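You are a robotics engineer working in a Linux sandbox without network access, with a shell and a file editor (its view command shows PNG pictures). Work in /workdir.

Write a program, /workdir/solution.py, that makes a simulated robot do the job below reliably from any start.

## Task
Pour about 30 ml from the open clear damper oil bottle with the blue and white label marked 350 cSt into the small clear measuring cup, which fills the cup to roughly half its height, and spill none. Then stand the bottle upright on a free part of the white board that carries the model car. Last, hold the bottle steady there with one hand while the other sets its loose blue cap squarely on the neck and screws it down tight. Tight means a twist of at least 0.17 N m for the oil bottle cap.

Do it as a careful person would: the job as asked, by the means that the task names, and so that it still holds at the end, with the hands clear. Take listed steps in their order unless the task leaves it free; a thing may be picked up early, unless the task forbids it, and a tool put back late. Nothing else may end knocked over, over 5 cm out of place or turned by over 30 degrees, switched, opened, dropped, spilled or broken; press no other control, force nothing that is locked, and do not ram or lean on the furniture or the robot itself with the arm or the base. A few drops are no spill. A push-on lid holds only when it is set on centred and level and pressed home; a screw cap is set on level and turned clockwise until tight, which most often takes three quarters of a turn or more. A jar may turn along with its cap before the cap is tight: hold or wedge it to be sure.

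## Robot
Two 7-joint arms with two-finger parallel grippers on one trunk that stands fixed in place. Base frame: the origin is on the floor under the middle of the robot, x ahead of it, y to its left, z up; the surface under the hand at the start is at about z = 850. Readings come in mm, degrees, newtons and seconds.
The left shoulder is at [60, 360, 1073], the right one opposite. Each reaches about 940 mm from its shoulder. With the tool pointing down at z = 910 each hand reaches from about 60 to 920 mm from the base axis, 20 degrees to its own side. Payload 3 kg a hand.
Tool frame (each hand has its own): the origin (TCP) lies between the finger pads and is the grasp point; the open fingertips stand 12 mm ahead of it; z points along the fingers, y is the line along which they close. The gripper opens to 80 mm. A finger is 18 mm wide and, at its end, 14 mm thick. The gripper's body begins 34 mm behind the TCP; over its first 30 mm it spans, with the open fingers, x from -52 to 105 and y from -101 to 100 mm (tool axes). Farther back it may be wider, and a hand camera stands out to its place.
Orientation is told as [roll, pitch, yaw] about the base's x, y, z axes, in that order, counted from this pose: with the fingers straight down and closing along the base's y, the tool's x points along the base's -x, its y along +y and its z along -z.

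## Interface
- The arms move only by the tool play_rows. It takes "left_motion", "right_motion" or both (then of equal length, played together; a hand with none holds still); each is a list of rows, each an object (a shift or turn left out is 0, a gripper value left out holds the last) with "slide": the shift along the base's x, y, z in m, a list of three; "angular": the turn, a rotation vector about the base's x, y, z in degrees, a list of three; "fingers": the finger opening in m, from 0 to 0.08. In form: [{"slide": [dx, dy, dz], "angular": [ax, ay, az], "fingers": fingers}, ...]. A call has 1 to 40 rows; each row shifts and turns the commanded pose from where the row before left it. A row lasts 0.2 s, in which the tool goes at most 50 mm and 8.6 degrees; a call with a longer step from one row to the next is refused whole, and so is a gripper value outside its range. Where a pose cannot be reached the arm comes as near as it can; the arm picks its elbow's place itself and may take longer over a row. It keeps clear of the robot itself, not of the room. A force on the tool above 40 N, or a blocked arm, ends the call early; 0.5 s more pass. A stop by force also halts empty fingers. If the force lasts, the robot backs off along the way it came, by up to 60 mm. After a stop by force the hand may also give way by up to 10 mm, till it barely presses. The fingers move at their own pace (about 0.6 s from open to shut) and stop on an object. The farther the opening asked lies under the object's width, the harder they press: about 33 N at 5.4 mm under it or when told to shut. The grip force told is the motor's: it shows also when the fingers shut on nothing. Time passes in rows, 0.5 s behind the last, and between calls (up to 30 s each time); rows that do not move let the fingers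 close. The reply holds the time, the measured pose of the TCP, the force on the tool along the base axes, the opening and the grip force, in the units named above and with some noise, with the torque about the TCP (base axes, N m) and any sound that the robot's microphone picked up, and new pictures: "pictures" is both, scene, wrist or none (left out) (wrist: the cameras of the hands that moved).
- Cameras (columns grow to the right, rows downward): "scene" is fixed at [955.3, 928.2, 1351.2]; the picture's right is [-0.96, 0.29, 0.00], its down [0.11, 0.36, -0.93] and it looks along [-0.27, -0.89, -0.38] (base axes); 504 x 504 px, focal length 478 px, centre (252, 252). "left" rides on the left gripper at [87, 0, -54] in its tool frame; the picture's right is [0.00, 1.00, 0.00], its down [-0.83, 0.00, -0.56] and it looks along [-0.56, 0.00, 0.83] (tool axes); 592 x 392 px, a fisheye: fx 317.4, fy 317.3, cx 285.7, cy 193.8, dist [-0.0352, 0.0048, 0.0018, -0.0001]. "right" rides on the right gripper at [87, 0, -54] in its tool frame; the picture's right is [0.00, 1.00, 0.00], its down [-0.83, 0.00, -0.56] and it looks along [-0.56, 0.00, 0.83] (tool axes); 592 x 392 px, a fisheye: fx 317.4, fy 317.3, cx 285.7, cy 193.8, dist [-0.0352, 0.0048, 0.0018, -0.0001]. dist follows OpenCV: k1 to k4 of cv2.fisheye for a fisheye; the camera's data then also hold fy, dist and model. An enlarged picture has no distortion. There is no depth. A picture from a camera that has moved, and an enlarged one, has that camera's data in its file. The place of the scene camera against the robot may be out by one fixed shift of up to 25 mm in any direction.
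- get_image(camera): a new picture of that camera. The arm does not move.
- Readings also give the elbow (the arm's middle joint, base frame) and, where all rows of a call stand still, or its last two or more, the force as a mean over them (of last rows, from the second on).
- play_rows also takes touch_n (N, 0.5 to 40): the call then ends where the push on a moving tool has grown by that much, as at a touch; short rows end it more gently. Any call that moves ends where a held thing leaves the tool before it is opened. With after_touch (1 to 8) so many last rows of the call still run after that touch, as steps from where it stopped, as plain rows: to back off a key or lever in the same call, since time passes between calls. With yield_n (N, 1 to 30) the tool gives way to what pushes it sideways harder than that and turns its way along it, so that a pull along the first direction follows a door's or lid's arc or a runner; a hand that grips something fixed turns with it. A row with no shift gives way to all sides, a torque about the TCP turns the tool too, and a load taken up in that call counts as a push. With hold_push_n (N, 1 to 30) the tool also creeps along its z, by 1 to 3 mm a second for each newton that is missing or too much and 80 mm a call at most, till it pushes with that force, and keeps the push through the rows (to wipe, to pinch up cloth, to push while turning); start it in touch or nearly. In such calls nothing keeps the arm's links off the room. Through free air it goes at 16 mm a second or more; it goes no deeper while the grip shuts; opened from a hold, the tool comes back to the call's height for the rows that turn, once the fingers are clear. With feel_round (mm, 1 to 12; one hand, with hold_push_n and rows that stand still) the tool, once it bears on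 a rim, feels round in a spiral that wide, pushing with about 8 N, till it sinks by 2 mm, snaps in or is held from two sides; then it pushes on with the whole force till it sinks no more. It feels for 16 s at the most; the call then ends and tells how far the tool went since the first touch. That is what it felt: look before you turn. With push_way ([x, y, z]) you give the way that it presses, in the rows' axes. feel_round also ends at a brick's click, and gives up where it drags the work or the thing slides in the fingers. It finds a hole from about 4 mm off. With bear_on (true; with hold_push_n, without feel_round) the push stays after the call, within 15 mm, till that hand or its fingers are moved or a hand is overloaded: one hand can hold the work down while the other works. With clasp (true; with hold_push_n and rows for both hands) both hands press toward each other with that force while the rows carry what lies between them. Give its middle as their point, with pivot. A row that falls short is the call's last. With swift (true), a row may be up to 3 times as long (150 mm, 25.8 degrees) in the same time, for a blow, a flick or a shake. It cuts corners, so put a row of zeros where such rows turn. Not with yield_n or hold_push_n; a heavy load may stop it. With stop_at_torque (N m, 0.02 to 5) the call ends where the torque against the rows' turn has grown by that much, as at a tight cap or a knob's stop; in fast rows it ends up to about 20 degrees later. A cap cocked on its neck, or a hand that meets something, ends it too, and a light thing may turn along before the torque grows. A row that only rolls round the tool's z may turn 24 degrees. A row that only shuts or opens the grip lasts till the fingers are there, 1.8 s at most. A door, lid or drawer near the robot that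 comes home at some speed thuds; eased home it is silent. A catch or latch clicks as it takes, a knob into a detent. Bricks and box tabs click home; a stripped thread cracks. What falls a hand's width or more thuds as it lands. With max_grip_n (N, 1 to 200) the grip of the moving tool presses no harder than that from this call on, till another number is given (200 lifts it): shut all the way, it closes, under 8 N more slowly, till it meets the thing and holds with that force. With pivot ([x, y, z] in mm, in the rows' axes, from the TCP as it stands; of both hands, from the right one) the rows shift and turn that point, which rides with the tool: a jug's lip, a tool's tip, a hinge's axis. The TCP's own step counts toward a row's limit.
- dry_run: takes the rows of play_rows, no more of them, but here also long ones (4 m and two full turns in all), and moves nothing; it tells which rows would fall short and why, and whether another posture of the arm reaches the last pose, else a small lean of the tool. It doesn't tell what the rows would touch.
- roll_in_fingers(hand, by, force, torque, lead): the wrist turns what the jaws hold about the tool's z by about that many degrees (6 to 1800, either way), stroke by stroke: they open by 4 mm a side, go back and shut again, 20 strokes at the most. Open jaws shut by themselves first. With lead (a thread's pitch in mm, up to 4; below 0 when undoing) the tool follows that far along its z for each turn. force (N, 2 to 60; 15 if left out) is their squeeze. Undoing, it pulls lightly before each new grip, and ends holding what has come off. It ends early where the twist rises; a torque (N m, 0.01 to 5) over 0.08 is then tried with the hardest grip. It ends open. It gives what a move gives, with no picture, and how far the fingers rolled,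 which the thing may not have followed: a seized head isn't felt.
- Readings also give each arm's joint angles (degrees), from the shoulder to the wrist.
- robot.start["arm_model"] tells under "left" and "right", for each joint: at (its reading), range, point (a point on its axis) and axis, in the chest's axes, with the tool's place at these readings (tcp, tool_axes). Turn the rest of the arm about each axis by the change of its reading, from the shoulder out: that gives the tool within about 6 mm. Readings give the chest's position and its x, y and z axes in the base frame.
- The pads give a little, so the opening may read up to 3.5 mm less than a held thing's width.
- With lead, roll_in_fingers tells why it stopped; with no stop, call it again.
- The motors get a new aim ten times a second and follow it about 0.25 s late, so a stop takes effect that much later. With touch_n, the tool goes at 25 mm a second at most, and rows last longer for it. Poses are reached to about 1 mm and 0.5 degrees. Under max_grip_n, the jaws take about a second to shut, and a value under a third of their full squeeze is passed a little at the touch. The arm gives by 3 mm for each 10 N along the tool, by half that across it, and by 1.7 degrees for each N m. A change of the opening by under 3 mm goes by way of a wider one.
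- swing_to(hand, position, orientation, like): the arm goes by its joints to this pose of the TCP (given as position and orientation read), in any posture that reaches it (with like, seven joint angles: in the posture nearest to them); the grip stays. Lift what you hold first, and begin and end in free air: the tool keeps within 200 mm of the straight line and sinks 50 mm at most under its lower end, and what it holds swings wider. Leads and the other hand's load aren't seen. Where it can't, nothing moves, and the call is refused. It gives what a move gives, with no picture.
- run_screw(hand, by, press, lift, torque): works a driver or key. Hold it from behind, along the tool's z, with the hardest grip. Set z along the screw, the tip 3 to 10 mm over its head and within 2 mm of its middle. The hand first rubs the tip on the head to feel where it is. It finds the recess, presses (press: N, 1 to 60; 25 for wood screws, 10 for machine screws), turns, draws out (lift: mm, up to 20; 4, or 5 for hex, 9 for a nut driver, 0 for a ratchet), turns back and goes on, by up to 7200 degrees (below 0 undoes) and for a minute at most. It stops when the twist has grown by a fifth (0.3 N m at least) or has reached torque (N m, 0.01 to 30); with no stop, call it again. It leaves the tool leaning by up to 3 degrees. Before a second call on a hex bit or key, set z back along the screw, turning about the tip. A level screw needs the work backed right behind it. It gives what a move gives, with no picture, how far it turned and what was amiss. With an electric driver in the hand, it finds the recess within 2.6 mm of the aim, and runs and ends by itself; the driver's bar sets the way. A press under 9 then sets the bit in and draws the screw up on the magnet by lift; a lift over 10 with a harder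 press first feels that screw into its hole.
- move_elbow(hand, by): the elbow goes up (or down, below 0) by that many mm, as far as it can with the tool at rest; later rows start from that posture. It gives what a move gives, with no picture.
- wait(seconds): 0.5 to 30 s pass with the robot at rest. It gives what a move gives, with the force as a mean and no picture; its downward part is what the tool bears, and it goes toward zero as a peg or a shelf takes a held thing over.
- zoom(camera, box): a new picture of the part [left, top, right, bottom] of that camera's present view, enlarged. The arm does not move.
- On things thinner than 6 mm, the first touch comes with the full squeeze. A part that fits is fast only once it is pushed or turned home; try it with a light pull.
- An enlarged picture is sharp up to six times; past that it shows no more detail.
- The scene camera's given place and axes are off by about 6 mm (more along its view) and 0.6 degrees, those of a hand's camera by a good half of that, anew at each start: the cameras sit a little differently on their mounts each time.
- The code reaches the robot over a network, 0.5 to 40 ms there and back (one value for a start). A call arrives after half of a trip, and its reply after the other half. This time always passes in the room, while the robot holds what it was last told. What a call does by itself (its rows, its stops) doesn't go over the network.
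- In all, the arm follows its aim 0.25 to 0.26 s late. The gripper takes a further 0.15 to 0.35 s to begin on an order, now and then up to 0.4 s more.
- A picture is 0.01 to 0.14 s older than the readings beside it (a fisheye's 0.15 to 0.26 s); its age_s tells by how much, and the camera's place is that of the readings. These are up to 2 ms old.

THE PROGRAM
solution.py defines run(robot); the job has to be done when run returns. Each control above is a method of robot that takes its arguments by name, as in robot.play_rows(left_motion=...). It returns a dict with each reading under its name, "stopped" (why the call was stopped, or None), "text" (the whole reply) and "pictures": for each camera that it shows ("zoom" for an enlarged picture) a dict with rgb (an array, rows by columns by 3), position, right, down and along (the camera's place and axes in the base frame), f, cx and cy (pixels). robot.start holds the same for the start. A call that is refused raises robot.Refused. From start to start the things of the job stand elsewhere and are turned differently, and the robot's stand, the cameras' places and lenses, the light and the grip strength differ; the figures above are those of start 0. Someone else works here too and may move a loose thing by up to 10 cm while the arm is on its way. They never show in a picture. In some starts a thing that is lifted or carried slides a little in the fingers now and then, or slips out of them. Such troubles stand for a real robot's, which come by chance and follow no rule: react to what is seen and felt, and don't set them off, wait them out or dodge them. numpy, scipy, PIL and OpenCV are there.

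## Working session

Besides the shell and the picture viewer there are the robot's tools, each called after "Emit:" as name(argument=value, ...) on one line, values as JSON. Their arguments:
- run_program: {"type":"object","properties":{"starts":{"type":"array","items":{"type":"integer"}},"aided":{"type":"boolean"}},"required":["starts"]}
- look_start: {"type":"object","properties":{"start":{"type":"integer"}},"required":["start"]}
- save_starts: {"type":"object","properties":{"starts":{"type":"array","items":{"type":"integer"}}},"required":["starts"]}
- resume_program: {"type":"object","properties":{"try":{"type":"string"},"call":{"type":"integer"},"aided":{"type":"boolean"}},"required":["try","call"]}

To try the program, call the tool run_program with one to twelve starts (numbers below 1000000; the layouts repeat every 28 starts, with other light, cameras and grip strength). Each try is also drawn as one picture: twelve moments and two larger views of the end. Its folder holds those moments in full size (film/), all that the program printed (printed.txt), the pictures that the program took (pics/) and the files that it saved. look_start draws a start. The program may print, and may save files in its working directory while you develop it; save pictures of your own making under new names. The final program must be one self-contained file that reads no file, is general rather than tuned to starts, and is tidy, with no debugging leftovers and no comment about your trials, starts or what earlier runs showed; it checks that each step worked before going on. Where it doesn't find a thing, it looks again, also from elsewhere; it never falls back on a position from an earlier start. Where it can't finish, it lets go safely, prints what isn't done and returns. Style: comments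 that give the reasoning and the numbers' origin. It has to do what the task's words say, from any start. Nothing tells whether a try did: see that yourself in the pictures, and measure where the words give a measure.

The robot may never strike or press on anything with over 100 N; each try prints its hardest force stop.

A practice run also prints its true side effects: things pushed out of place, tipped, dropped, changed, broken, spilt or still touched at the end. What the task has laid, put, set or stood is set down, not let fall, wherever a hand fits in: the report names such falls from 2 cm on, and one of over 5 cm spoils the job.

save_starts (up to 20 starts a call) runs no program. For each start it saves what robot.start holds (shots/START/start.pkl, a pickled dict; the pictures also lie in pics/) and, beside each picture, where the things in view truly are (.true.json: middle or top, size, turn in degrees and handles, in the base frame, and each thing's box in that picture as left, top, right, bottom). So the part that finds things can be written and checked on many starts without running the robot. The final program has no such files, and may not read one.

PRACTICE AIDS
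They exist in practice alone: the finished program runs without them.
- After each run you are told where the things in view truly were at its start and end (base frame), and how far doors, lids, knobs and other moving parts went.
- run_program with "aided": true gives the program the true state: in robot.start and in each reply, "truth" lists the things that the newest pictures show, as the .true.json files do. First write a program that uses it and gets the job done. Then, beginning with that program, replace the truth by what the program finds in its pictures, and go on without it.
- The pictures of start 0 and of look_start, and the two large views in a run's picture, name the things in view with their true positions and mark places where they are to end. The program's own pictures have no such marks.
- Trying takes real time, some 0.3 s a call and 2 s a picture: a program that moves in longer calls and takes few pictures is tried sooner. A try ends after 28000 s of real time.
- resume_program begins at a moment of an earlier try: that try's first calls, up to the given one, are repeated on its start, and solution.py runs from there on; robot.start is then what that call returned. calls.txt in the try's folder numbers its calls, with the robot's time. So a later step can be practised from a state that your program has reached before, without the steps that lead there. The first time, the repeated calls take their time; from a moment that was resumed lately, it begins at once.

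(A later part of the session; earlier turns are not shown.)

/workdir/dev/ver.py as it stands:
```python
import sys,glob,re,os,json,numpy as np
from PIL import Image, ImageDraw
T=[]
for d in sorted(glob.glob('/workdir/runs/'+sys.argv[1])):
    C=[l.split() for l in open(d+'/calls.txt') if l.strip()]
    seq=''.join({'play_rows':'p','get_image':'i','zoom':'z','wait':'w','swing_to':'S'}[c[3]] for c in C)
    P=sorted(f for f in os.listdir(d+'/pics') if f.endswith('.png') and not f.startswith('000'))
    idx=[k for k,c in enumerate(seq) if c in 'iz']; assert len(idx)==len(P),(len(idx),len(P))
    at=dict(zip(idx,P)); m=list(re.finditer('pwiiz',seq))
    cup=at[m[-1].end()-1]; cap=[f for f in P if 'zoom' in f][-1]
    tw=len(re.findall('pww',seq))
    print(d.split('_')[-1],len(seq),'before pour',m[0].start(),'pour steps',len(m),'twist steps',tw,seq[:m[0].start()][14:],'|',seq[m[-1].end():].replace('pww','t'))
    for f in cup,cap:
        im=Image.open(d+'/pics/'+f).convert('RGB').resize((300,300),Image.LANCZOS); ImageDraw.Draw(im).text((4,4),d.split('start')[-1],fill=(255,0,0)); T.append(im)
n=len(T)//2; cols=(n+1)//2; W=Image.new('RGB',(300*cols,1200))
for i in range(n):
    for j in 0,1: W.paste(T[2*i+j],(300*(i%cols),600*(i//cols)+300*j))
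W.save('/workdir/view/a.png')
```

Emit:
run_program(starts=[840,841,842,843,844,845,846,864,865,866], aided=false)

```text
start 840: the program ran to its end; ended at 225 s after 184 calls; force stops 0; side effects: none; picture: runs/029_start840/film.png
truly, at the start (base frame, mm): damper oil bottle middle [539.0, -17.0, 905.0], turned -8.0 degrees; measuring cup middle [693.0, 359.0, 882.0], turned -15.0 degrees; set-up board middle [908.0, 50.0, 860.0], turned -90.0 degrees; oil bottle cap middle [680.0, -170.0, 861.0], turned -90.0 degrees; spur gear middle [760.0, -254.0, 859.0], turned -90.0 degrees; parts tray middle [760.0, -280.0, 863.0], turned -90.0 degrees; spur gear middle [760.0, -304.0, 859.0], turned -90.0 degrees; wheel hub middle [749.0, 4.0, 904.0], turned to 0.0 degrees (shut 0.0, open 360.0); pinion gear middle [771.0, 17.0, 907.0], turned to -0.0 degrees (shut 0.0, open 360.0); rear axle middle [749.0, 42.0, 904.0], turned to 0.0 degrees (shut 0.0, open 360.0); dusting brush middle [738.0, -444.0, 858.0], turned -20.0 degrees; hex driver middle [915.0, -376.0, 938.0], turned -90.0 degrees; nut driver middle [956.0, -216.0, 862.0], turned 65.0 degrees; hex driver middle [915.0, -412.0, 938.0], turned -90.0 degrees; model car chassis middle [873.0, 50.0, 918.0], turned -90.0 degrees; plus battery lead middle [853.0, 78.0, 914.0]
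truly, at the end (base frame, mm): damper oil bottle middle [727.0, -67.0, 922.0], turned -22.0 degrees; measuring cup middle [693.0, 359.0, 882.0], turned -15.0 degrees; set-up board middle [908.0, 50.0, 860.0], turned -90.0 degrees; oil bottle cap middle [727.0, -67.0, 973.0], turned 62.0 degrees; wheel hub middle [749.0, 4.0, 904.0], turned to 0.0 degrees (shut 0.0, open 360.0); pinion gear middle [771.0, 17.0, 907.0], turned to -0.0 degrees (shut 0.0, open 360.0); rear axle middle [749.0, 42.0, 904.0], turned to 0.0 degrees (shut 0.0, open 360.0); spur gear middle [760.0, -254.0, 859.0], turned -90.0 degrees; parts tray middle [760.0, -280.0, 863.0], turned -90.0 degrees; plus battery plug middle [822.0, 85.0, 913.0], turned -69.0 degrees; model car chassis middle [873.0, 50.0, 918.0], turned -90.0 degrees; car stand middle [840.0, 56.0, 877.0], turned -90.0 degrees; plus battery lead middle [853.0, 78.0, 914.0]; minus battery lead middle [851.0, 69.0, 903.0]; spur gear middle [760.0, -304.0, 859.0], turned -90.0 degrees; tie rod middle [934.0, 33.0, 914.0], turned to -0.0 degrees (shut -15.0, open 15.0)
truly, parts that move: wheel hub turns from 0 (shut) to 360 (open) degrees: 0 at the start, 0 to 0 on the way, 0 at the end; pinion gear turns from 0 (shut) to 360 (open) degrees: -0 at the start, -0 to -0 on the way, -0 at the end; rear axle turns from 0 (shut) to 360 (open) degrees: 0 at the start, 0 to 0 on the way, 0 at the end; tie rod turns from -15 (shut) to 15 (open) degrees: 0 at the start, 0 to 0 on the way, -0 at the end; tie rod turns from -15 (shut) to 15 (open) degrees: 0 at the start, 0 to 0 on the way, 0 at the end; tie rod turns from -15 (shut) to 15 (open) degrees: -0 at the start, -0 to -0 on the way, -0 at the end; steering knuckle turns from -8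 (shut) to 95 (open) degrees: 0 at the start, 0 to 0 on the way, 0 at the end; stub axle turns from 0 (shut) to 360 (open) degrees: -0 at the start, -0 to -0 on the way, -0 at the end
Poured about 31 ml.
The bottle stands on the board.
The cap is tight at 0.27 N m.

start 841: the program ran to its end; ended at 214 s after 165 calls; force stops 0; side effects: none; picture: runs/029_start841/film.png
truly, at the start (base frame, mm): damper oil bottle middle [525.0, -213.0, 905.0], turned 42.0 degrees; measuring cup middle [681.0, 371.0, 882.0], turned 18.0 degrees; set-up board middle [908.0, 50.0, 860.0], turned -90.0 degrees; oil bottle cap middle [680.0, -170.0, 861.0], turned -90.0 degrees; rear axle middle [749.0, 42.0, 904.0], turned to 0.0 degrees (shut 0.0, open 360.0); wheel hub middle [749.0, 4.0, 904.0], turned to 0.0 degrees (shut 0.0, open 360.0); spur gear middle [760.0, -254.0, 859.0], turned -90.0 degrees; parts tray middle [760.0, -280.0, 863.0], turned -90.0 degrees; spur gear middle [760.0, -304.0, 859.0], turned -90.0 degrees
truly, at the end (base frame, mm): damper oil bottle middle [728.0, -64.0, 922.0], turned 45.0 degrees; measuring cup middle [681.0, 371.0, 882.0], turned 18.0 degrees; set-up board middle [908.0, 50.0, 860.0], turned -90.0 degrees; oil bottle cap middle [728.0, -64.0, 973.0], turned 63.0 degrees; wheel hub middle [749.0, 4.0, 904.0], turned to 0.0 degrees (shut 0.0, open 360.0); pinion gear middle [771.0, 17.0, 907.0], turned to -0.0 degrees (shut 0.0, open 360.0); rear axle middle [749.0, 42.0, 904.0], turned to 0.0 degrees (shut 0.0, open 360.0); spur gear middle [760.0, -254.0, 859.0], turned -90.0 degrees; parts tray middle [760.0, -280.0, 863.0], turned -90.0 degrees; plus battery plug middle [822.0, 85.0, 913.0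], turned -69.0 degrees; model car chassis middle [873.0, 50.0, 918.0], turned -90.0 degrees; plus battery lead middle [853.0, 78.0, 914.0]; minus battery lead middle [851.0, 69.0, 903.0]; car stand middle [840.0, 56.0, 877.0], turned -90.0 degrees; spur gear middle [760.0, -304.0, 859.0], turned -90.0 degrees; tie rod middle [934.0, 33.0, 914.0], turned to -0.0 degrees (shut -15.0, open 15.0)
truly, parts that move: rear axle turns from 0 (shut) to 360 (open) degrees: 0 at the start, 0 to 0 on the way, 0 at the end; wheel hub turns from 0 (shut) to 360 (open) degrees: 0 at the start, 0 to 0 on the way, 0 at the end; lap timer reset key slides from 0 (shut) to 1 (open) mm: -0 at the start, -0 to -0 on the way, -0 at the end; tie rod turns from -15 (shut) to 15 (open) degrees: -0 at the start, -0 to -0 on the way, -0 at the end; steering knuckle turns from -8 (shut) to 95 (open) degrees: 0 at the start, 0 to 0 on the way, 0 at the end; pinion gear turns from 0 (shut) to 360 (open) degrees: -0 at the start, -0 to -0 on the way, -0 at the end; stub axle turns from 0 (shut) to 360 (open) degrees: -0 at the start, -0 to -0 on the way, -0 at the end; tie rod turns from -15 (shut) to 15 (open) degrees: -0 at the start, -0 to -0 on the way, -0 at the end
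Poured about 31 ml.
The bottle stands on the board.
The cap is tight at 0.27 N m.

start 842: the program ran to its end; ended at 214 s after 169 calls; force stops 0; side effects: none; picture: runs/029_start842/film.png
truly, at the start (base frame, mm): damper oil bottle middle [379.0, 182.0, 905.0], turned -156.0 degrees; measuring cup middle [628.0, 481.0, 882.0], turned -94.0 degrees; set-up board middle [858.0, 100.0, 860.0], turned -90.0 degrees; wheel hub middle [699.0, 54.0, 904.0], turned to 0.0 degrees (shut 0.0, open 360.0); oil bottle cap middle [630.0, -120.0, 861.0], turned -90.0 degrees; rear axle middle [699.0, 92.0, 904.0], turned to 0.0 degrees (shut 0.0, open 360.0); spur gear middle [710.0, -204.0, 859.0], turned -90.0 degrees; parts tray middle [710.0, -230.0, 863.0], turned -90.0 degrees; spur gear middle [710.0, -254.0, 859.0], turned -90.0 degrees; model car chassis middle [823.0, 100.0, 918.0], turned -90.0 degrees; plus battery lead middle [803.0, 128.0, 914.0]; battery pack middle [700.0, 520.0, 862.0], turned -83.0 degrees; car stand middle [790.0, 106.0, 877.0], turned -90.0 degrees
truly, at the end (base frame, mm): damper oil bottle middle [683.0, -15.0, 922.0], turned 158.0 degrees; measuring cup middle [628.0, 481.0, 882.0], turned -95.0 degrees; set-up board middle [858.0, 100.0, 860.0], turned -90.0 degrees; oil bottle cap middle [683.0, -15.0, 973.0], turned 52.0 degrees; wheel hub middle [699.0, 54.0, 904.0], turned to 0.0 degrees (shut 0.0, open 360.0); pinion gear middle [721.0, 67.0, 907.0], turned to -0.0 degrees (shut 0.0, open 360.0); rear axle middle [699.0, 92.0, 904.0], turned to 0.0 degrees (shut 0.0, open 360.0); spur gear middle [710.0, -204.0, 859.0], turned -90.0 degrees; parts tray middle [710.0, -230.0, 863.0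], turned -90.0 degrees; plus battery plug middle [772.0, 135.0, 913.0], turned -69.0 degrees; model car chassis middle [823.0, 100.0, 918.0], turned -90.0 degrees; car stand middle [790.0, 106.0, 877.0], turned -90.0 degrees; plus battery lead middle [803.0, 128.0, 914.0]; minus battery lead middle [801.0, 119.0, 903.0]; minus battery plug middle [779.0, 130.0, 891.0], turned -127.0 degrees; spur gear middle [710.0, -254.0, 859.0], turned -90.0 degrees
truly, parts that move: wheel hub turns from 0 (shut) to 360 (open) degrees: 0 at the start, 0 to 0 on the way, 0 at the end; rear axle turns from 0 (shut) to 360 (open) degrees: 0 at the start, 0 to 0 on the way, 0 at the end; pinion gear turns from 0 (shut) to 360 (open) degrees: -0 at the start, -0 to -0 on the way, -0 at the end; lap timer reset key slides from 0 (shut) to 1 (open) mm: -0 at the start, -0 to -0 on the way, -0 at the end; lap timer start key slides from 0 (shut) to 1 (open) mm: -0 at the start, -0 to -0 on the way, -0 at the end; transmitter steering wheel turns from 0 (shut) to 35 (open) degrees: 0 at the start, 0 to 0 on the way, 0 at the end; tie rod turns from -15 (shut) to 15 (open) degrees: -0 at the start, -0 to -0 on the way, -0 at the end; tie rod turns from -15 (shut) to 15 (open) degrees: 0 at the start, 0 to 0 on the way, 0 at the end
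Poured about 31 ml.
The bottle stands on the board.
The cap is tight at 0.29 N m.

start 843: the program ran to its end; ended at 209 s after 168 calls; force stops 0; side effects: none; picture: runs/029_start843/film.png
truly, at the start (base frame, mm): damper oil bottle middle [542.0, 214.0, 905.0], turned 13.0 degrees; measuring cup middle [640.0, 337.0, 882.0], turned 9.0 degrees; set-up board middle [858.0, 50.0, 860.0], turned -90.0 degrees; wheel hub middle [699.0, 4.0, 904.0], turned to 0.0 degrees (shut 0.0, open 360.0); rear axle middle [699.0, 42.0, 904.0], turned to 0.0 degrees (shut 0.0, open 360.0); oil bottle cap middle [630.0, -170.0, 861.0], turned -90.0 degrees; plus battery lead middle [803.0, 78.0, 914.0]; model car chassis middle [823.0, 50.0, 918.0], turned -90.0 degrees; spur gear middle [710.0, -254.0, 859.0], turned -90.0 degrees; car stand middle [790.0, 56.0, 877.0], turned -90.0 degrees; parts tray middle [710.0, -280.0, 863.0], turned -90.0 degrees; spur gear middle [710.0, -304.0, 859.0], turned -90.0 degrees
truly, at the end (base frame, mm): damper oil bottle middle [678.0, -65.0, 922.0], turned -29.0 degrees; measuring cup middle [640.0, 337.0, 882.0], turned 9.0 degrees; set-up board middle [858.0, 50.0, 860.0], turned -90.0 degrees; oil bottle cap middle [678.0, -65.0, 973.0], turned 60.0 degrees; wheel hub middle [699.0, 4.0, 904.0], turned to 0.0 degrees (shut 0.0, open 360.0); pinion gear middle [721.0, 17.0, 907.0], turned to -0.0 degrees (shut 0.0, open 360.0); rear axle middle [699.0, 42.0, 904.0], turned to 0.0 degrees (shut 0.0, open 360.0); spur gear middle [710.0, -254.0, 859.0], turned -90.0 degrees; parts tray middle [710.0, -280.0, 863.0], turned -90.0 degrees; plus battery plug middle [772.0, 85.0, 913.0], turned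 -69.0 degrees; model car chassis middle [823.0, 50.0, 918.0], turned -90.0 degrees; car stand middle [790.0, 56.0, 877.0], turned -90.0 degrees; plus battery lead middle [803.0, 78.0, 914.0]; minus battery lead middle [801.0, 69.0, 903.0]; minus battery plug middle [779.0, 80.0, 891.0], turned -127.0 degrees; spur gear middle [710.0, -304.0, 859.0], turned -90.0 degrees
truly, parts that move: wheel hub turns from 0 (shut) to 360 (open) degrees: 0 at the start, 0 to 0 on the way, 0 at the end; rear axle turns from 0 (shut) to 360 (open) degrees: 0 at the start, 0 to 0 on the way, 0 at the end; lap timer reset key slides from 0 (shut) to 1 (open) mm: -0 at the start, -0 to -0 on the way, -0 at the end; tie rod turns from -15 (shut) to 15 (open) degrees: 0 at the start, 0 to 0 on the way, -0 at the end; steering knuckle turns from -25 (shut) to 25 (open) degrees: 0 at the start, 0 to 0 on the way, 0 at the end; pinion gear turns from 0 (shut) to 360 (open) degrees: -0 at the start, -0 to -0 on the way, -0 at the end; car power switch slides from 0 (shut) to 4 (open) mm: 0 at the start, 0 to 0 on the way, 0 at the end; steering knuckle turns from -8 (shut) to 95 (open) degrees: 0 at the start, 0 to 0 on the way, 0 at the end
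Poured about 30 ml.
The bottle stands on the board.
The cap is tight at 0.29 N m.

start 844: the program ran to its end; ended at 205 s after 160 calls; force stops 0; side effects: none; picture: runs/029_start844/film.png
truly, at the start (base frame, mm): damper oil bottle middle [514.0, 74.0, 905.0], turned 38.0 degrees; measuring cup middle [663.0, 309.0, 882.0], turned 99.0 degrees; set-up board middle [858.0, 100.0, 860.0], turned -90.0 degrees; oil bottle cap middle [630.0, -120.0, 861.0], turned -90.0 degrees; spur gear middle [710.0, -204.0, 859.0], turned -90.0 degrees; wheel hub middle [699.0, 54.0, 904.0], turned to 0.0 degrees (shut 0.0, open 360.0); parts tray middle [710.0, -230.0, 863.0], turned -90.0 degrees; spur gear middle [710.0, -254.0, 859.0], turned -90.0 degrees; pinion gear middle [721.0, 67.0, 907.0], turned to -0.0 degrees (shut 0.0, open 360.0); rear axle middle [699.0, 92.0, 904.0], turned to 0.0 degrees (shut 0.0, open 360.0); dusting brush middle [688.0, -394.0, 858.0], turned -20.0 degrees
truly, at the end (base frame, mm): damper oil bottle middle [685.0, -22.0, 922.0], turned 12.0 degrees; measuring cup middle [663.0, 309.0, 882.0], turned 99.0 degrees; set-up board middle [858.0, 100.0, 860.0], turned -90.0 degrees; oil bottle cap middle [685.0, -22.0, 973.0], turned 59.0 degrees; wheel hub middle [699.0, 54.0, 904.0], turned to 0.0 degrees (shut 0.0, open 360.0); pinion gear middle [721.0, 67.0, 907.0], turned to -0.0 degrees (shut 0.0, open 360.0); rear axle middle [699.0, 92.0, 904.0], turned to 0.0 degrees (shut 0.0, open 360.0); spur gear middle [710.0, -204.0, 859.0], turned -90.0 degrees; parts tray middle [710.0, -230.0, 863.0], turned -90.0 degrees; plus battery plug middle [772.0, 135.0, 913.0], turned -69.0 degrees; model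 car chassis middle [823.0, 100.0, 918.0], turned -90.0 degrees; plus battery lead middle [803.0, 128.0, 914.0]; spur gear middle [710.0, -254.0, 859.0], turned -90.0 degrees; car stand middle [790.0, 106.0, 877.0], turned -90.0 degrees; minus battery lead middle [801.0, 119.0, 903.0]; tie rod middle [885.0, 83.0, 914.0], turned to -0.0 degrees (shut -15.0, open 15.0)
truly, parts that move: wheel hub turns from 0 (shut) to 360 (open) degrees: 0 at the start, 0 to 0 on the way, 0 at the end; pinion gear turns from 0 (shut) to 360 (open) degrees: -0 at the start, -0 to -0 on the way, -0 at the end; rear axle turns from 0 (shut) to 360 (open) degrees: 0 at the start, 0 to 0 on the way, 0 at the end; tie rod turns from -15 (shut) to 15 (open) degrees: 0 at the start, 0 to 0 on the way, 0 at the end; tie rod turns from -15 (shut) to 15 (open) degrees: -0 at the start, -0 to -0 on the way, -0 at the end; car power switch slides from 0 (shut) to 4 (open) mm: 0 at the start, 0 to 0 on the way, 0 at the end; tie rod turns from -15 (shut) to 15 (open) degrees: 0 at the start, 0 to 0 on the way, -0 at the end; steering knuckle turns from -8 (shut) to 95 (open) degrees: 0 at the start, 0 to 0 on the way, 0 at the end
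Poured about 30 ml.
The bottle stands on the board.
The cap is tight at 0.26 N m.

start 845: the program ran to its end; ended at 223 s after 169 calls; force stops 0; side effects: none; picture: runs/029_start845/film.png
truly, at the start (base frame, mm): damper oil bottle middle [404.0, 42.0, 905.0], turned 163.0 degrees; measuring cup middle [641.0, 339.0, 882.0], turned 56.0 degrees; set-up board middle [858.0, 50.0, 860.0], turned -90.0 degrees; oil bottle cap middle [630.0, -170.0, 861.0], turned -90.0 degrees; wheel hub middle [699.0, 4.0, 904.0], turned to 0.0 degrees (shut 0.0, open 360.0); rear axle middle [699.0, 42.0, 904.0], turned to 0.0 degrees (shut 0.0, open 360.0)
truly, at the end (base frame, mm): damper oil bottle middle [678.0, -64.0, 922.0], turned 148.0 degrees; measuring cup middle [641.0, 339.0, 882.0], turned 56.0 degrees; set-up board middle [858.0, 50.0, 860.0], turned -90.0 degrees; oil bottle cap middle [678.0, -64.0, 973.0], turned 59.0 degrees; wheel hub middle [699.0, 4.0, 904.0], turned to 0.0 degrees (shut 0.0, open 360.0); pinion gear middle [721.0, 17.0, 907.0], turned to -0.0 degrees (shut 0.0, open 360.0); rear axle middle [699.0, 42.0, 904.0], turned to 0.0 degrees (shut 0.0, open 360.0); spur gear middle [710.0, -254.0, 859.0], turned -90.0 degrees; parts tray middle [710.0, -280.0, 863.0], turned -90.0 degrees; plus battery plug middle [772.0, 85.0, 913.0], turned -69.0 degrees; model car chassis middle [823.0, 50.0, 918.0], turned -90.0 degrees; plus battery lead middle [803.0, 78.0, 914.0]; minus battery lead middle [801.0, 69.0, 903.0]; car stand middle [790.0, 56.0, 877.0], turned -90.0 degrees; spur gear middle [710.0, -304.0, 859.0], turned -90.0 degrees; tie rod middle [884.0, 33.0, 914.0], turned to -0.0 degrees (shut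 -15.0, open 15.0)
truly, parts that move: wheel hub turns from 0 (shut) to 360 (open) degrees: 0 at the start, 0 to 0 on the way, 0 at the end; rear axle turns from 0 (shut) to 360 (open) degrees: 0 at the start, 0 to 0 on the way, 0 at the end; lap timer reset key slides from 0 (shut) to 1 (open) mm: -0 at the start, -0 to -0 on the way, -0 at the end; transmitter steering wheel turns from 0 (shut) to 35 (open) degrees: 0 at the start, 0 to 0 on the way, 0 at the end; pinion gear turns from 0 (shut) to 360 (open) degrees: -0 at the start, -0 to -0 on the way, -0 at the end; tie rod turns from -15 (shut) to 15 (open) degrees: 0 at the start, 0 to 0 on the way, -0 at the end; car power switch slides from 0 (shut) to 4 (open) mm: 0 at the start, 0 to 0 on the way, 0 at the end; steering knuckle turns from -8 (shut) to 95 (open) degrees: 0 at the start, 0 to 0 on the way, 0 at the end
Poured about 32 ml.
The bottle stands on the board.
The cap is tight at 0.31 N m.

start 846: the program ran to its end; ended at 214 s after 169 calls; force stops 0; side effects: none; picture: runs/029_start846/film.png
truly, at the start (base frame, mm): damper oil bottle middle [425.0, -14.0, 905.0], turned 62.0 degrees; measuring cup middle [574.0, 459.0, 882.0], turned 155.0 degrees; set-up board middle [808.0, 100.0, 860.0], turned -90.0 degrees; spur gear middle [660.0, -254.0, 859.0], turned -90.0 degrees; parts tray middle [660.0, -230.0, 863.0], turned -90.0 degrees; spur gear middle [660.0, -204.0, 859.0], turned -90.0 degrees; oil bottle cap middle [580.0, -120.0, 861.0], turned -90.0 degrees; hex driver middle [815.0, -326.0, 938.0], turned -90.0 degrees; hex driver middle [815.0, -362.0, 938.0], turned -90.0 degrees; dusting brush middle [638.0, -394.0, 858.0], turned -20.0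 degrees; hex driver middle [815.0, -398.0, 938.0], turned -90.0 degrees; rear axle middle [649.0, 92.0, 904.0], turned to 0.0 degrees (shut 0.0, open 360.0); driver stand middle [815.0, -380.0, 876.0], turned -90.0 degrees; nut driver middle [856.0, -165.0, 862.0], turned 65.0 degrees; hex driver middle [815.0, -434.0, 938.0], turned -90.0 degrees; pinion gear middle [671.0, 67.0, 907.0], turned to -0.0 degrees (shut 0.0, open 360.0)
truly, at the end (base frame, mm): damper oil bottle middle [633.0, -22.0, 922.0], turned 57.0 degrees; measuring cup middle [574.0, 459.0, 882.0], turned 155.0 degrees; set-up board middle [808.0, 100.0, 860.0], turned -90.0 degrees; oil bottle cap middle [633.0, -22.0, 973.0], turned 51.0 degrees; wheel hub middle [649.0, 54.0, 904.0], turned to 0.0 degrees (shut 0.0, open 360.0); pinion gear middle [671.0, 67.0, 907.0], turned to -0.0 degrees (shut 0.0, open 360.0); rear axle middle [649.0, 92.0, 904.0], turned to 0.0 degrees (shut 0.0, open 360.0); spur gear middle [660.0, -204.0, 859.0], turned -90.0 degrees; parts tray middle [660.0, -230.0, 863.0], turned -90.0 degrees; plus battery plug middle [722.0, 135.0, 913.0], turned -69.0 degrees; model car chassis middle [773.0, 100.0, 918.0], turned -90.0 degrees; spur gear middle [660.0, -254.0, 859.0], turned -90.0 degrees; car stand middle [740.0, 106.0, 877.0], turned -90.0 degrees; plus battery lead middle [753.0, 128.0, 914.0]; minus battery lead middle [751.0, 119.0, 903.0]; tie rod middle [834.0, 83.0, 914.0], turned to -0.0 degrees (shut -15.0, open 15.0)
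truly, parts that move: rear axle turns from 0 (shut) to 360 (open) degrees: 0 at the start, 0 to 0 on the way, 0 at the end; pinion gear turns from 0 (shut) to 360 (open) degrees: -0 at the start, -0 to -0 on the way, -0 at the end; wheel hub turns from 0 (shut) to 360 (open) degrees: 0 at the start, 0 to 0 on the way, 0 at the end; tie rod turns from -15 (shut) to 15 (open) degrees: 0 at the start, 0 to 0 on the way, 0 at the end; tie rod turns from -15 (shut) to 15 (open) degrees: -0 at the start, -0 to -0 on the way, -0 at the end; tie rod turns from -15 (shut) to 15 (open) degrees: 0 at the start, 0 to 0 on the way, -0 at the end; lap timer reset key slides from 0 (shut) to 1 (open) mm: -0 at the start, -0 to -0 on the way, -0 at the end; lap timer start key slides from 0 (shut) to 1 (open) mm: -0 at the start, -0 to -0 on the way, -0 at the end
Poured about 31 ml.
The bottle stands on the board.
The cap is tight at 0.33 N m.

start 864: the program ran to its end; ended at 213 s after 168 calls; force stops 0; side effects: none; picture: runs/029_start864/film.png
truly, at the start (base frame, mm): damper oil bottle middle [473.0, -45.0, 905.0], turned 45.0 degrees; measuring cup middle [628.0, 373.0, 882.0], turned 137.0 degrees; set-up board middle [858.0, 50.0, 860.0], turned -90.0 degrees; oil bottle cap middle [630.0, -170.0, 861.0], turned -90.0 degrees; spur gear middle [710.0, -254.0, 859.0], turned -90.0 degrees; parts tray middle [710.0, -280.0, 863.0], turned -90.0 degrees; spur gear middle [710.0, -304.0, 859.0], turned -90.0 degrees; wheel hub middle [699.0, 4.0, 904.0], turned to 0.0 degrees (shut 0.0, open 360.0); pinion gear middle [721.0, 17.0, 907.0], turned to -0.0 degrees (shut 0.0, open 360.0); rear axle middle [699.0, 42.0, 904.0], turned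 to 0.0 degrees (shut 0.0, open 360.0); nut driver middle [906.0, -216.0, 862.0], turned 65.0 degrees; plus battery lead middle [803.0, 78.0, 914.0]; hex driver middle [865.0, -376.0, 938.0], turned -90.0 degrees; dusting brush middle [688.0, -444.0, 858.0], turned -20.0 degrees; model car chassis middle [823.0, 50.0, 918.0], turned -90.0 degrees; car stand middle [790.0, 56.0, 877.0], turned -90.0 degrees
truly, at the end (base frame, mm): damper oil bottle middle [677.0, -63.0, 922.0], turned 39.0 degrees; measuring cup middle [628.0, 373.0, 882.0], turned 137.0 degrees; set-up board middle [858.0, 50.0, 860.0], turned -90.0 degrees; oil bottle cap middle [677.0, -63.0, 973.0], turned 48.0 degrees; wheel hub middle [699.0, 4.0, 904.0], turned to 0.0 degrees (shut 0.0, open 360.0); pinion gear middle [721.0, 17.0, 907.0], turned to -0.0 degrees (shut 0.0, open 360.0); rear axle middle [699.0, 42.0, 904.0], turned to 0.0 degrees (shut 0.0, open 360.0); spur gear middle [710.0, -254.0, 859.0], turned -90.0 degrees; parts tray middle [710.0, -280.0, 863.0], turned -90.0 degrees; plus battery plug middle [772.0, 85.0, 913.0], turned -69.0 degrees; model car chassis middle [823.0, 50.0, 918.0], turned -90.0 degrees; plus battery lead middle [803.0, 78.0, 914.0]; car stand middle [790.0, 56.0, 877.0], turned -90.0 degrees; minus battery lead middle [801.0, 69.0, 903.0]; minus battery plug middle [779.0, 80.0, 891.0], turned -127.0 degrees; spur gear middle [710.0, -304.0, 859.0], turned -90.0 degrees
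truly, parts that move: wheel hub turns from 0 (shut) to 360 (open) degrees: 0 at the start, 0 to 0 on the way, 0 at the end; pinion gear turns from 0 (shut) to 360 (open) degrees: -0 at the start, -0 to -0 on the way, -0 at the end; rear axle turns from 0 (shut) to 360 (open) degrees: 0 at the start, 0 to 0 on the way, 0 at the end; tie rod turns from -15 (shut) to 15 (open) degrees: 0 at the start, 0 to 0 on the way, -0 at the end; lap timer reset key slides from 0 (shut) to 1 (open) mm: -0 at the start, -0 to -0 on the way, -0 at the end; tie rod turns from -15 (shut) to 15 (open) degrees: 0 at the start, 0 to 0 on the way, 0 at the end; tie rod turns from -15 (shut) to 15 (open) degrees: -0 at the start, -0 to -0 on the way, -0 at the end; steering knuckle turns from -8 (shut) to 95 (open) degrees: 0 at the start, 0 to 0 on the way, 0 at the end
Poured about 31 ml.
The bottle stands on the board.
The cap is tight at 0.27 N m.

start 865: the program ran to its end; ended at 207 s after 161 calls; force stops 0; side effects: none; picture: runs/029_start865/film.png
truly, at the start (base frame, mm): damper oil bottle middle [532.0, 174.0, 905.0], turned -130.0 degrees; measuring cup middle [648.0, 236.0, 882.0], turned -178.0 degrees; set-up board middle [858.0, 50.0, 860.0], turned -90.0 degrees; oil bottle cap middle [630.0, -170.0, 861.0], turned -90.0 degrees; spur gear middle [710.0, -254.0, 859.0], turned -90.0 degrees; parts tray middle [710.0, -280.0, 863.0], turned -90.0 degrees; spur gear middle [710.0, -304.0, 859.0], turned -90.0 degrees; wheel hub middle [699.0, 4.0, 904.0], turned to 0.0 degrees (shut 0.0, open 360.0); pinion gear middle [721.0, 17.0, 907.0], turned to -0.0 degrees (shut 0.0, open 360.0); rear axle middle [699.0, 42.0, 904.0], turned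 to 0.0 degrees (shut 0.0, open 360.0); nut driver middle [906.0, -216.0, 862.0], turned 65.0 degrees; hex driver middle [865.0, -376.0, 938.0], turned -90.0 degrees; battery pack middle [700.0, 470.0, 862.0], turned -83.0 degrees; transmitter power switch middle [905.0, 538.0, 1043.0], slid to 0.0 (shut 0.0, open 10.0); battery pack middle [768.0, 425.0, 862.0], turned -86.0 degrees; hex driver middle [865.0, -412.0, 938.0], turned -90.0 degrees
truly, at the end (base frame, mm): damper oil bottle middle [686.0, -67.0, 922.0], turned -150.0 degrees; measuring cup middle [648.0, 236.0, 882.0], turned -178.0 degrees; set-up board middle [858.0, 50.0, 860.0], turned -90.0 degrees; oil bottle cap middle [686.0, -67.0, 973.0], turned 47.0 degrees; wheel hub middle [699.0, 4.0, 904.0], turned to 0.0 degrees (shut 0.0, open 360.0); pinion gear middle [721.0, 17.0, 907.0], turned to -0.0 degrees (shut 0.0, open 360.0); rear axle middle [699.0, 42.0, 904.0], turned to 0.0 degrees (shut 0.0, open 360.0); spur gear middle [710.0, -254.0, 859.0], turned -90.0 degrees; parts tray middle [710.0, -280.0, 863.0], turned -90.0 degrees; plus battery plug middle [772.0, 85.0, 913.0], turned -69.0 degrees; model car chassis middle [823.0, 50.0, 918.0], turned -90.0 degrees; plus battery lead middle [803.0, 78.0, 914.0]; car stand middle [790.0, 56.0, 877.0], turned -90.0 degrees; minus battery lead middle [801.0, 69.0, 903.0]; spur gear middle [710.0, -304.0, 859.0], turned -90.0 degrees; tie rod middle [884.0, 33.0, 914.0], turned to -0.0 degrees (shut -15.0, open 15.0)
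truly, parts that move: wheel hub turns from 0 (shut) to 360 (open) degrees: 0 at the start, 0 to 0 on the way, 0 at the end; pinion gear turns from 0 (shut) to 360 (open) degrees: -0 at the start, -0 to -0 on the way, -0 at the end; rear axle turns from 0 (shut) to 360 (open) degrees: 0 at the start, 0 to 0 on the way, 0 at the end; transmitter power switch slides from 0 (shut) to 10 (open) mm: 0 at the start, 0 to 0 on the way, 0 at the end; transmitter steering wheel turns from 0 (shut) to 35 (open) degrees: 0 at the start, 0 to 0 on the way, 0 at the end; lap timer reset key slides from 0 (shut) to 1 (open) mm: -0 at the start, -0 to -0 on the way, -0 at the end; tie rod turns from -15 (shut) to 15 (open) degrees: 0 at the start, 0 to 0 on the way, -0 at the end; steering knuckle turns from -8 (shut) to 95 (open) degrees: 0 at the start, 0 to 0 on the way, 0 at the end
Poured about 29 ml.
The bottle stands on the board.
The cap is tight at 0.27 N m.

start 866: the program ran to its end; ended at 211 s after 167 calls; force stops 0; side effects: none; picture: runs/029_start866/film.png
truly, at the start (base frame, mm): damper oil bottle middle [517.0, -117.0, 905.0], turned -66.0 degrees; measuring cup middle [641.0, 255.0, 882.0], turned 22.0 degrees; set-up board middle [858.0, 0.0, 860.0], turned -90.0 degrees; oil bottle cap middle [630.0, -220.0, 861.0], turned -90.0 degrees; spur gear middle [710.0, -304.0, 859.0], turned -90.0 degrees; parts tray middle [710.0, -330.0, 863.0], turned -90.0 degrees; spur gear middle [710.0, -354.0, 859.0], turned -90.0 degrees; rear axle middle [699.0, -8.0, 904.0], turned to 0.0 degrees (shut 0.0, open 360.0); wheel hub middle [699.0, -46.0, 904.0], turned to 0.0 degrees (shut 0.0, open 360.0); pinion gear middle [721.0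, -33.0, 907.0], turned to -0.0 degrees (shut 0.0, open 360.0); plus battery lead middle [803.0, 28.0, 914.0]; cleaning swab middle [765.0, 252.0, 855.0], turned -22.0 degrees; minus battery lead middle [801.0, 19.0, 903.0]; dusting brush middle [688.0, -494.0, 858.0], turned -20.0 degrees; model car chassis middle [823.0, 0.0, 918.0], turned -90.0 degrees; gear grease lid middle [842.0, 106.0, 884.0], turned -87.0 degrees
truly, at the end (base frame, mm): damper oil bottle middle [678.0, -119.0, 922.0], turned -60.0 degrees; measuring cup middle [641.0, 255.0, 882.0], turned 22.0 degrees; set-up board middle [858.0, 0.0, 860.0], turned -90.0 degrees; oil bottle cap middle [678.0, -119.0, 973.0], turned 84.0 degrees; wheel hub middle [699.0, -46.0, 904.0], turned to 0.0 degrees (shut 0.0, open 360.0); pinion gear middle [721.0, -33.0, 907.0], turned to -0.0 degrees (shut 0.0, open 360.0); rear axle middle [699.0, -8.0, 904.0], turned to 0.0 degrees (shut 0.0, open 360.0); spur gear middle [710.0, -304.0, 859.0], turned -90.0 degrees; parts tray middle [710.0, -330.0, 863.0], turned -90.0 degrees; plus battery plug middle [772.0, 35.0, 913.0], turned -69.0 degrees; model car chassis middle [823.0, 0.0, 918.0], turned -90.0 degrees; plus battery lead middle [803.0, 28.0, 914.0]; minus battery lead middle [801.0, 19.0, 903.0]; car stand middle [790.0, 6.0, 877.0], turned -90.0 degrees; spur gear middle [710.0, -354.0, 859.0], turned -90.0 degrees; minus battery plug middle [779.0, 30.0, 891.0], turned -127.0 degrees
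truly, parts that move: rear axle turns from 0 (shut) to 360 (open) degrees: 0 at the start, 0 to 0 on the way, 0 at the end; wheel hub turns from 0 (shut) to 360 (open) degrees: 0 at the start, 0 to 0 on the way, 0 at the end; pinion gear turns from 0 (shut) to 360 (open) degrees: -0 at the start, -0 to -0 on the way, -0 at the end; lap timer reset key slides from 0 (shut) to 1 (open) mm: -0 at the start, -0 to -0 on the way, -0 at the end; transmitter steering wheel turns from 0 (shut) to 35 (open) degrees: 0 at the start, 0 to 0 on the way, 0 at the end; lap timer start key slides from 0 (shut) to 1 (open) mm: -0 at the start, -0 to -0 on the way, -0 at the end; transmitter power switch slides from 0 (shut) to 10 (open) mm: 0 at the start, 0 to 0 on the way, 0 at the end; tie rod turns from -15 (shut) to 15 (open) degrees: 0 at the start, 0 to 0 on the way, -0 at the end
Poured about 30 ml.
The bottle stands on the board.
The cap is tight at 0.28 N m.
```

```bash
cd /workdir && md5sum solution.py && wc -l solution.py && python dev/ver.py '029*' && ls runs | tail -20
```

```text
b1c9eccfd88b64a594f44bf4bcaf4f50  solution.py
990 solution.py
start840 184 before pour 59 pour steps 6 twist steps 3 Spizpizpizpppiippizpppiippizpppipipipiizpipiz | pwpipipipipizpizpizpizpppizpizpizpipiipppizppizpizpwizppppppppppppppppppptttppizpizppizpp
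start841 165 before pour 41 pour steps 6 twist steps 3 Spizpizpizpppipipipiizpipiz | pwpipipipipizpizpizpizpppizpizpizpipiipppizppizpizpwizpppppppppppppppppptttppizpizppizpp
start842 169 before pour 41 pour steps 6 twist steps 4 Spizpizpizpppipipipiizpipiz | pwpipipipipizpizpizpizpppizpizpizpipiipppizppizpizpwizpppppppppppppppppppttttppizpizppizpp
start843 168 before pour 41 pour steps 6 twist steps 4 Spizpizpizpppipipipiizpipiz | pwpipipipipizpizpizpizpppizpizpizpipiipppizppizpizpwizppppppppppppppppppttttppizpizppizpp
start844 160 before pour 41 pour steps 5 twist steps 3 Spizpizpizpppipipipiizpipiz | pwpipipipipizpizpizpizpppizpizpizpipiipppizppizpizpwizpppppppppppppppppptttppizpizppizpp
start845 169 before pour 41 pour steps 6 twist steps 4 Spizpizpizpppipipipiizpipiz | pwpipipipipizpizpizpizpppizpizpizpipiipppizppizpizpwizpppppppppppppppppppttttppizpizppizpp
start846 169 before pour 41 pour steps 6 twist steps 4 Spizpizpizpppipipipiizpipiz | pwpipipipipizpizpizpizpppizpizpizpipiipppizppizpizpwizpppppppppppppppppppttttppizpizppizpp
start864 168 before pour 41 pour steps 6 twist steps 4 Spizpizpizpppipipipiizpipiz | pwpipipipipizpizpizpizpppizpizpizpipiipppizppizpizpwizppppppppppppppppppttttppizpizppizpp
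start865 161 before pour 41 pour steps 5 twist steps 3 Spizpizpizpppipipipiizpipiz | pwpipipipipizpizpizpizpppizpizpizpipiipppizppizpizpwizppppppppppppppppppptttppizpizppizpp
start866 167 before pour 41 pour steps 6 twist steps 3 Spizpizpizpppipipipiizpipiz | pwpipipipipizpizpizpizpppizpizpizpipiipppizppizpizpwizpppppppppppppppppppptttppizpizppizpp
028_start567
028_start568
028_start569
028_start570
028_start571
028_start573
028_start576
028_start580
028_start582
028_start583
029_start840
029_start841
029_start842
029_start843
029_start844
029_start845
029_start846
029_start864
029_start865
029_start866
```

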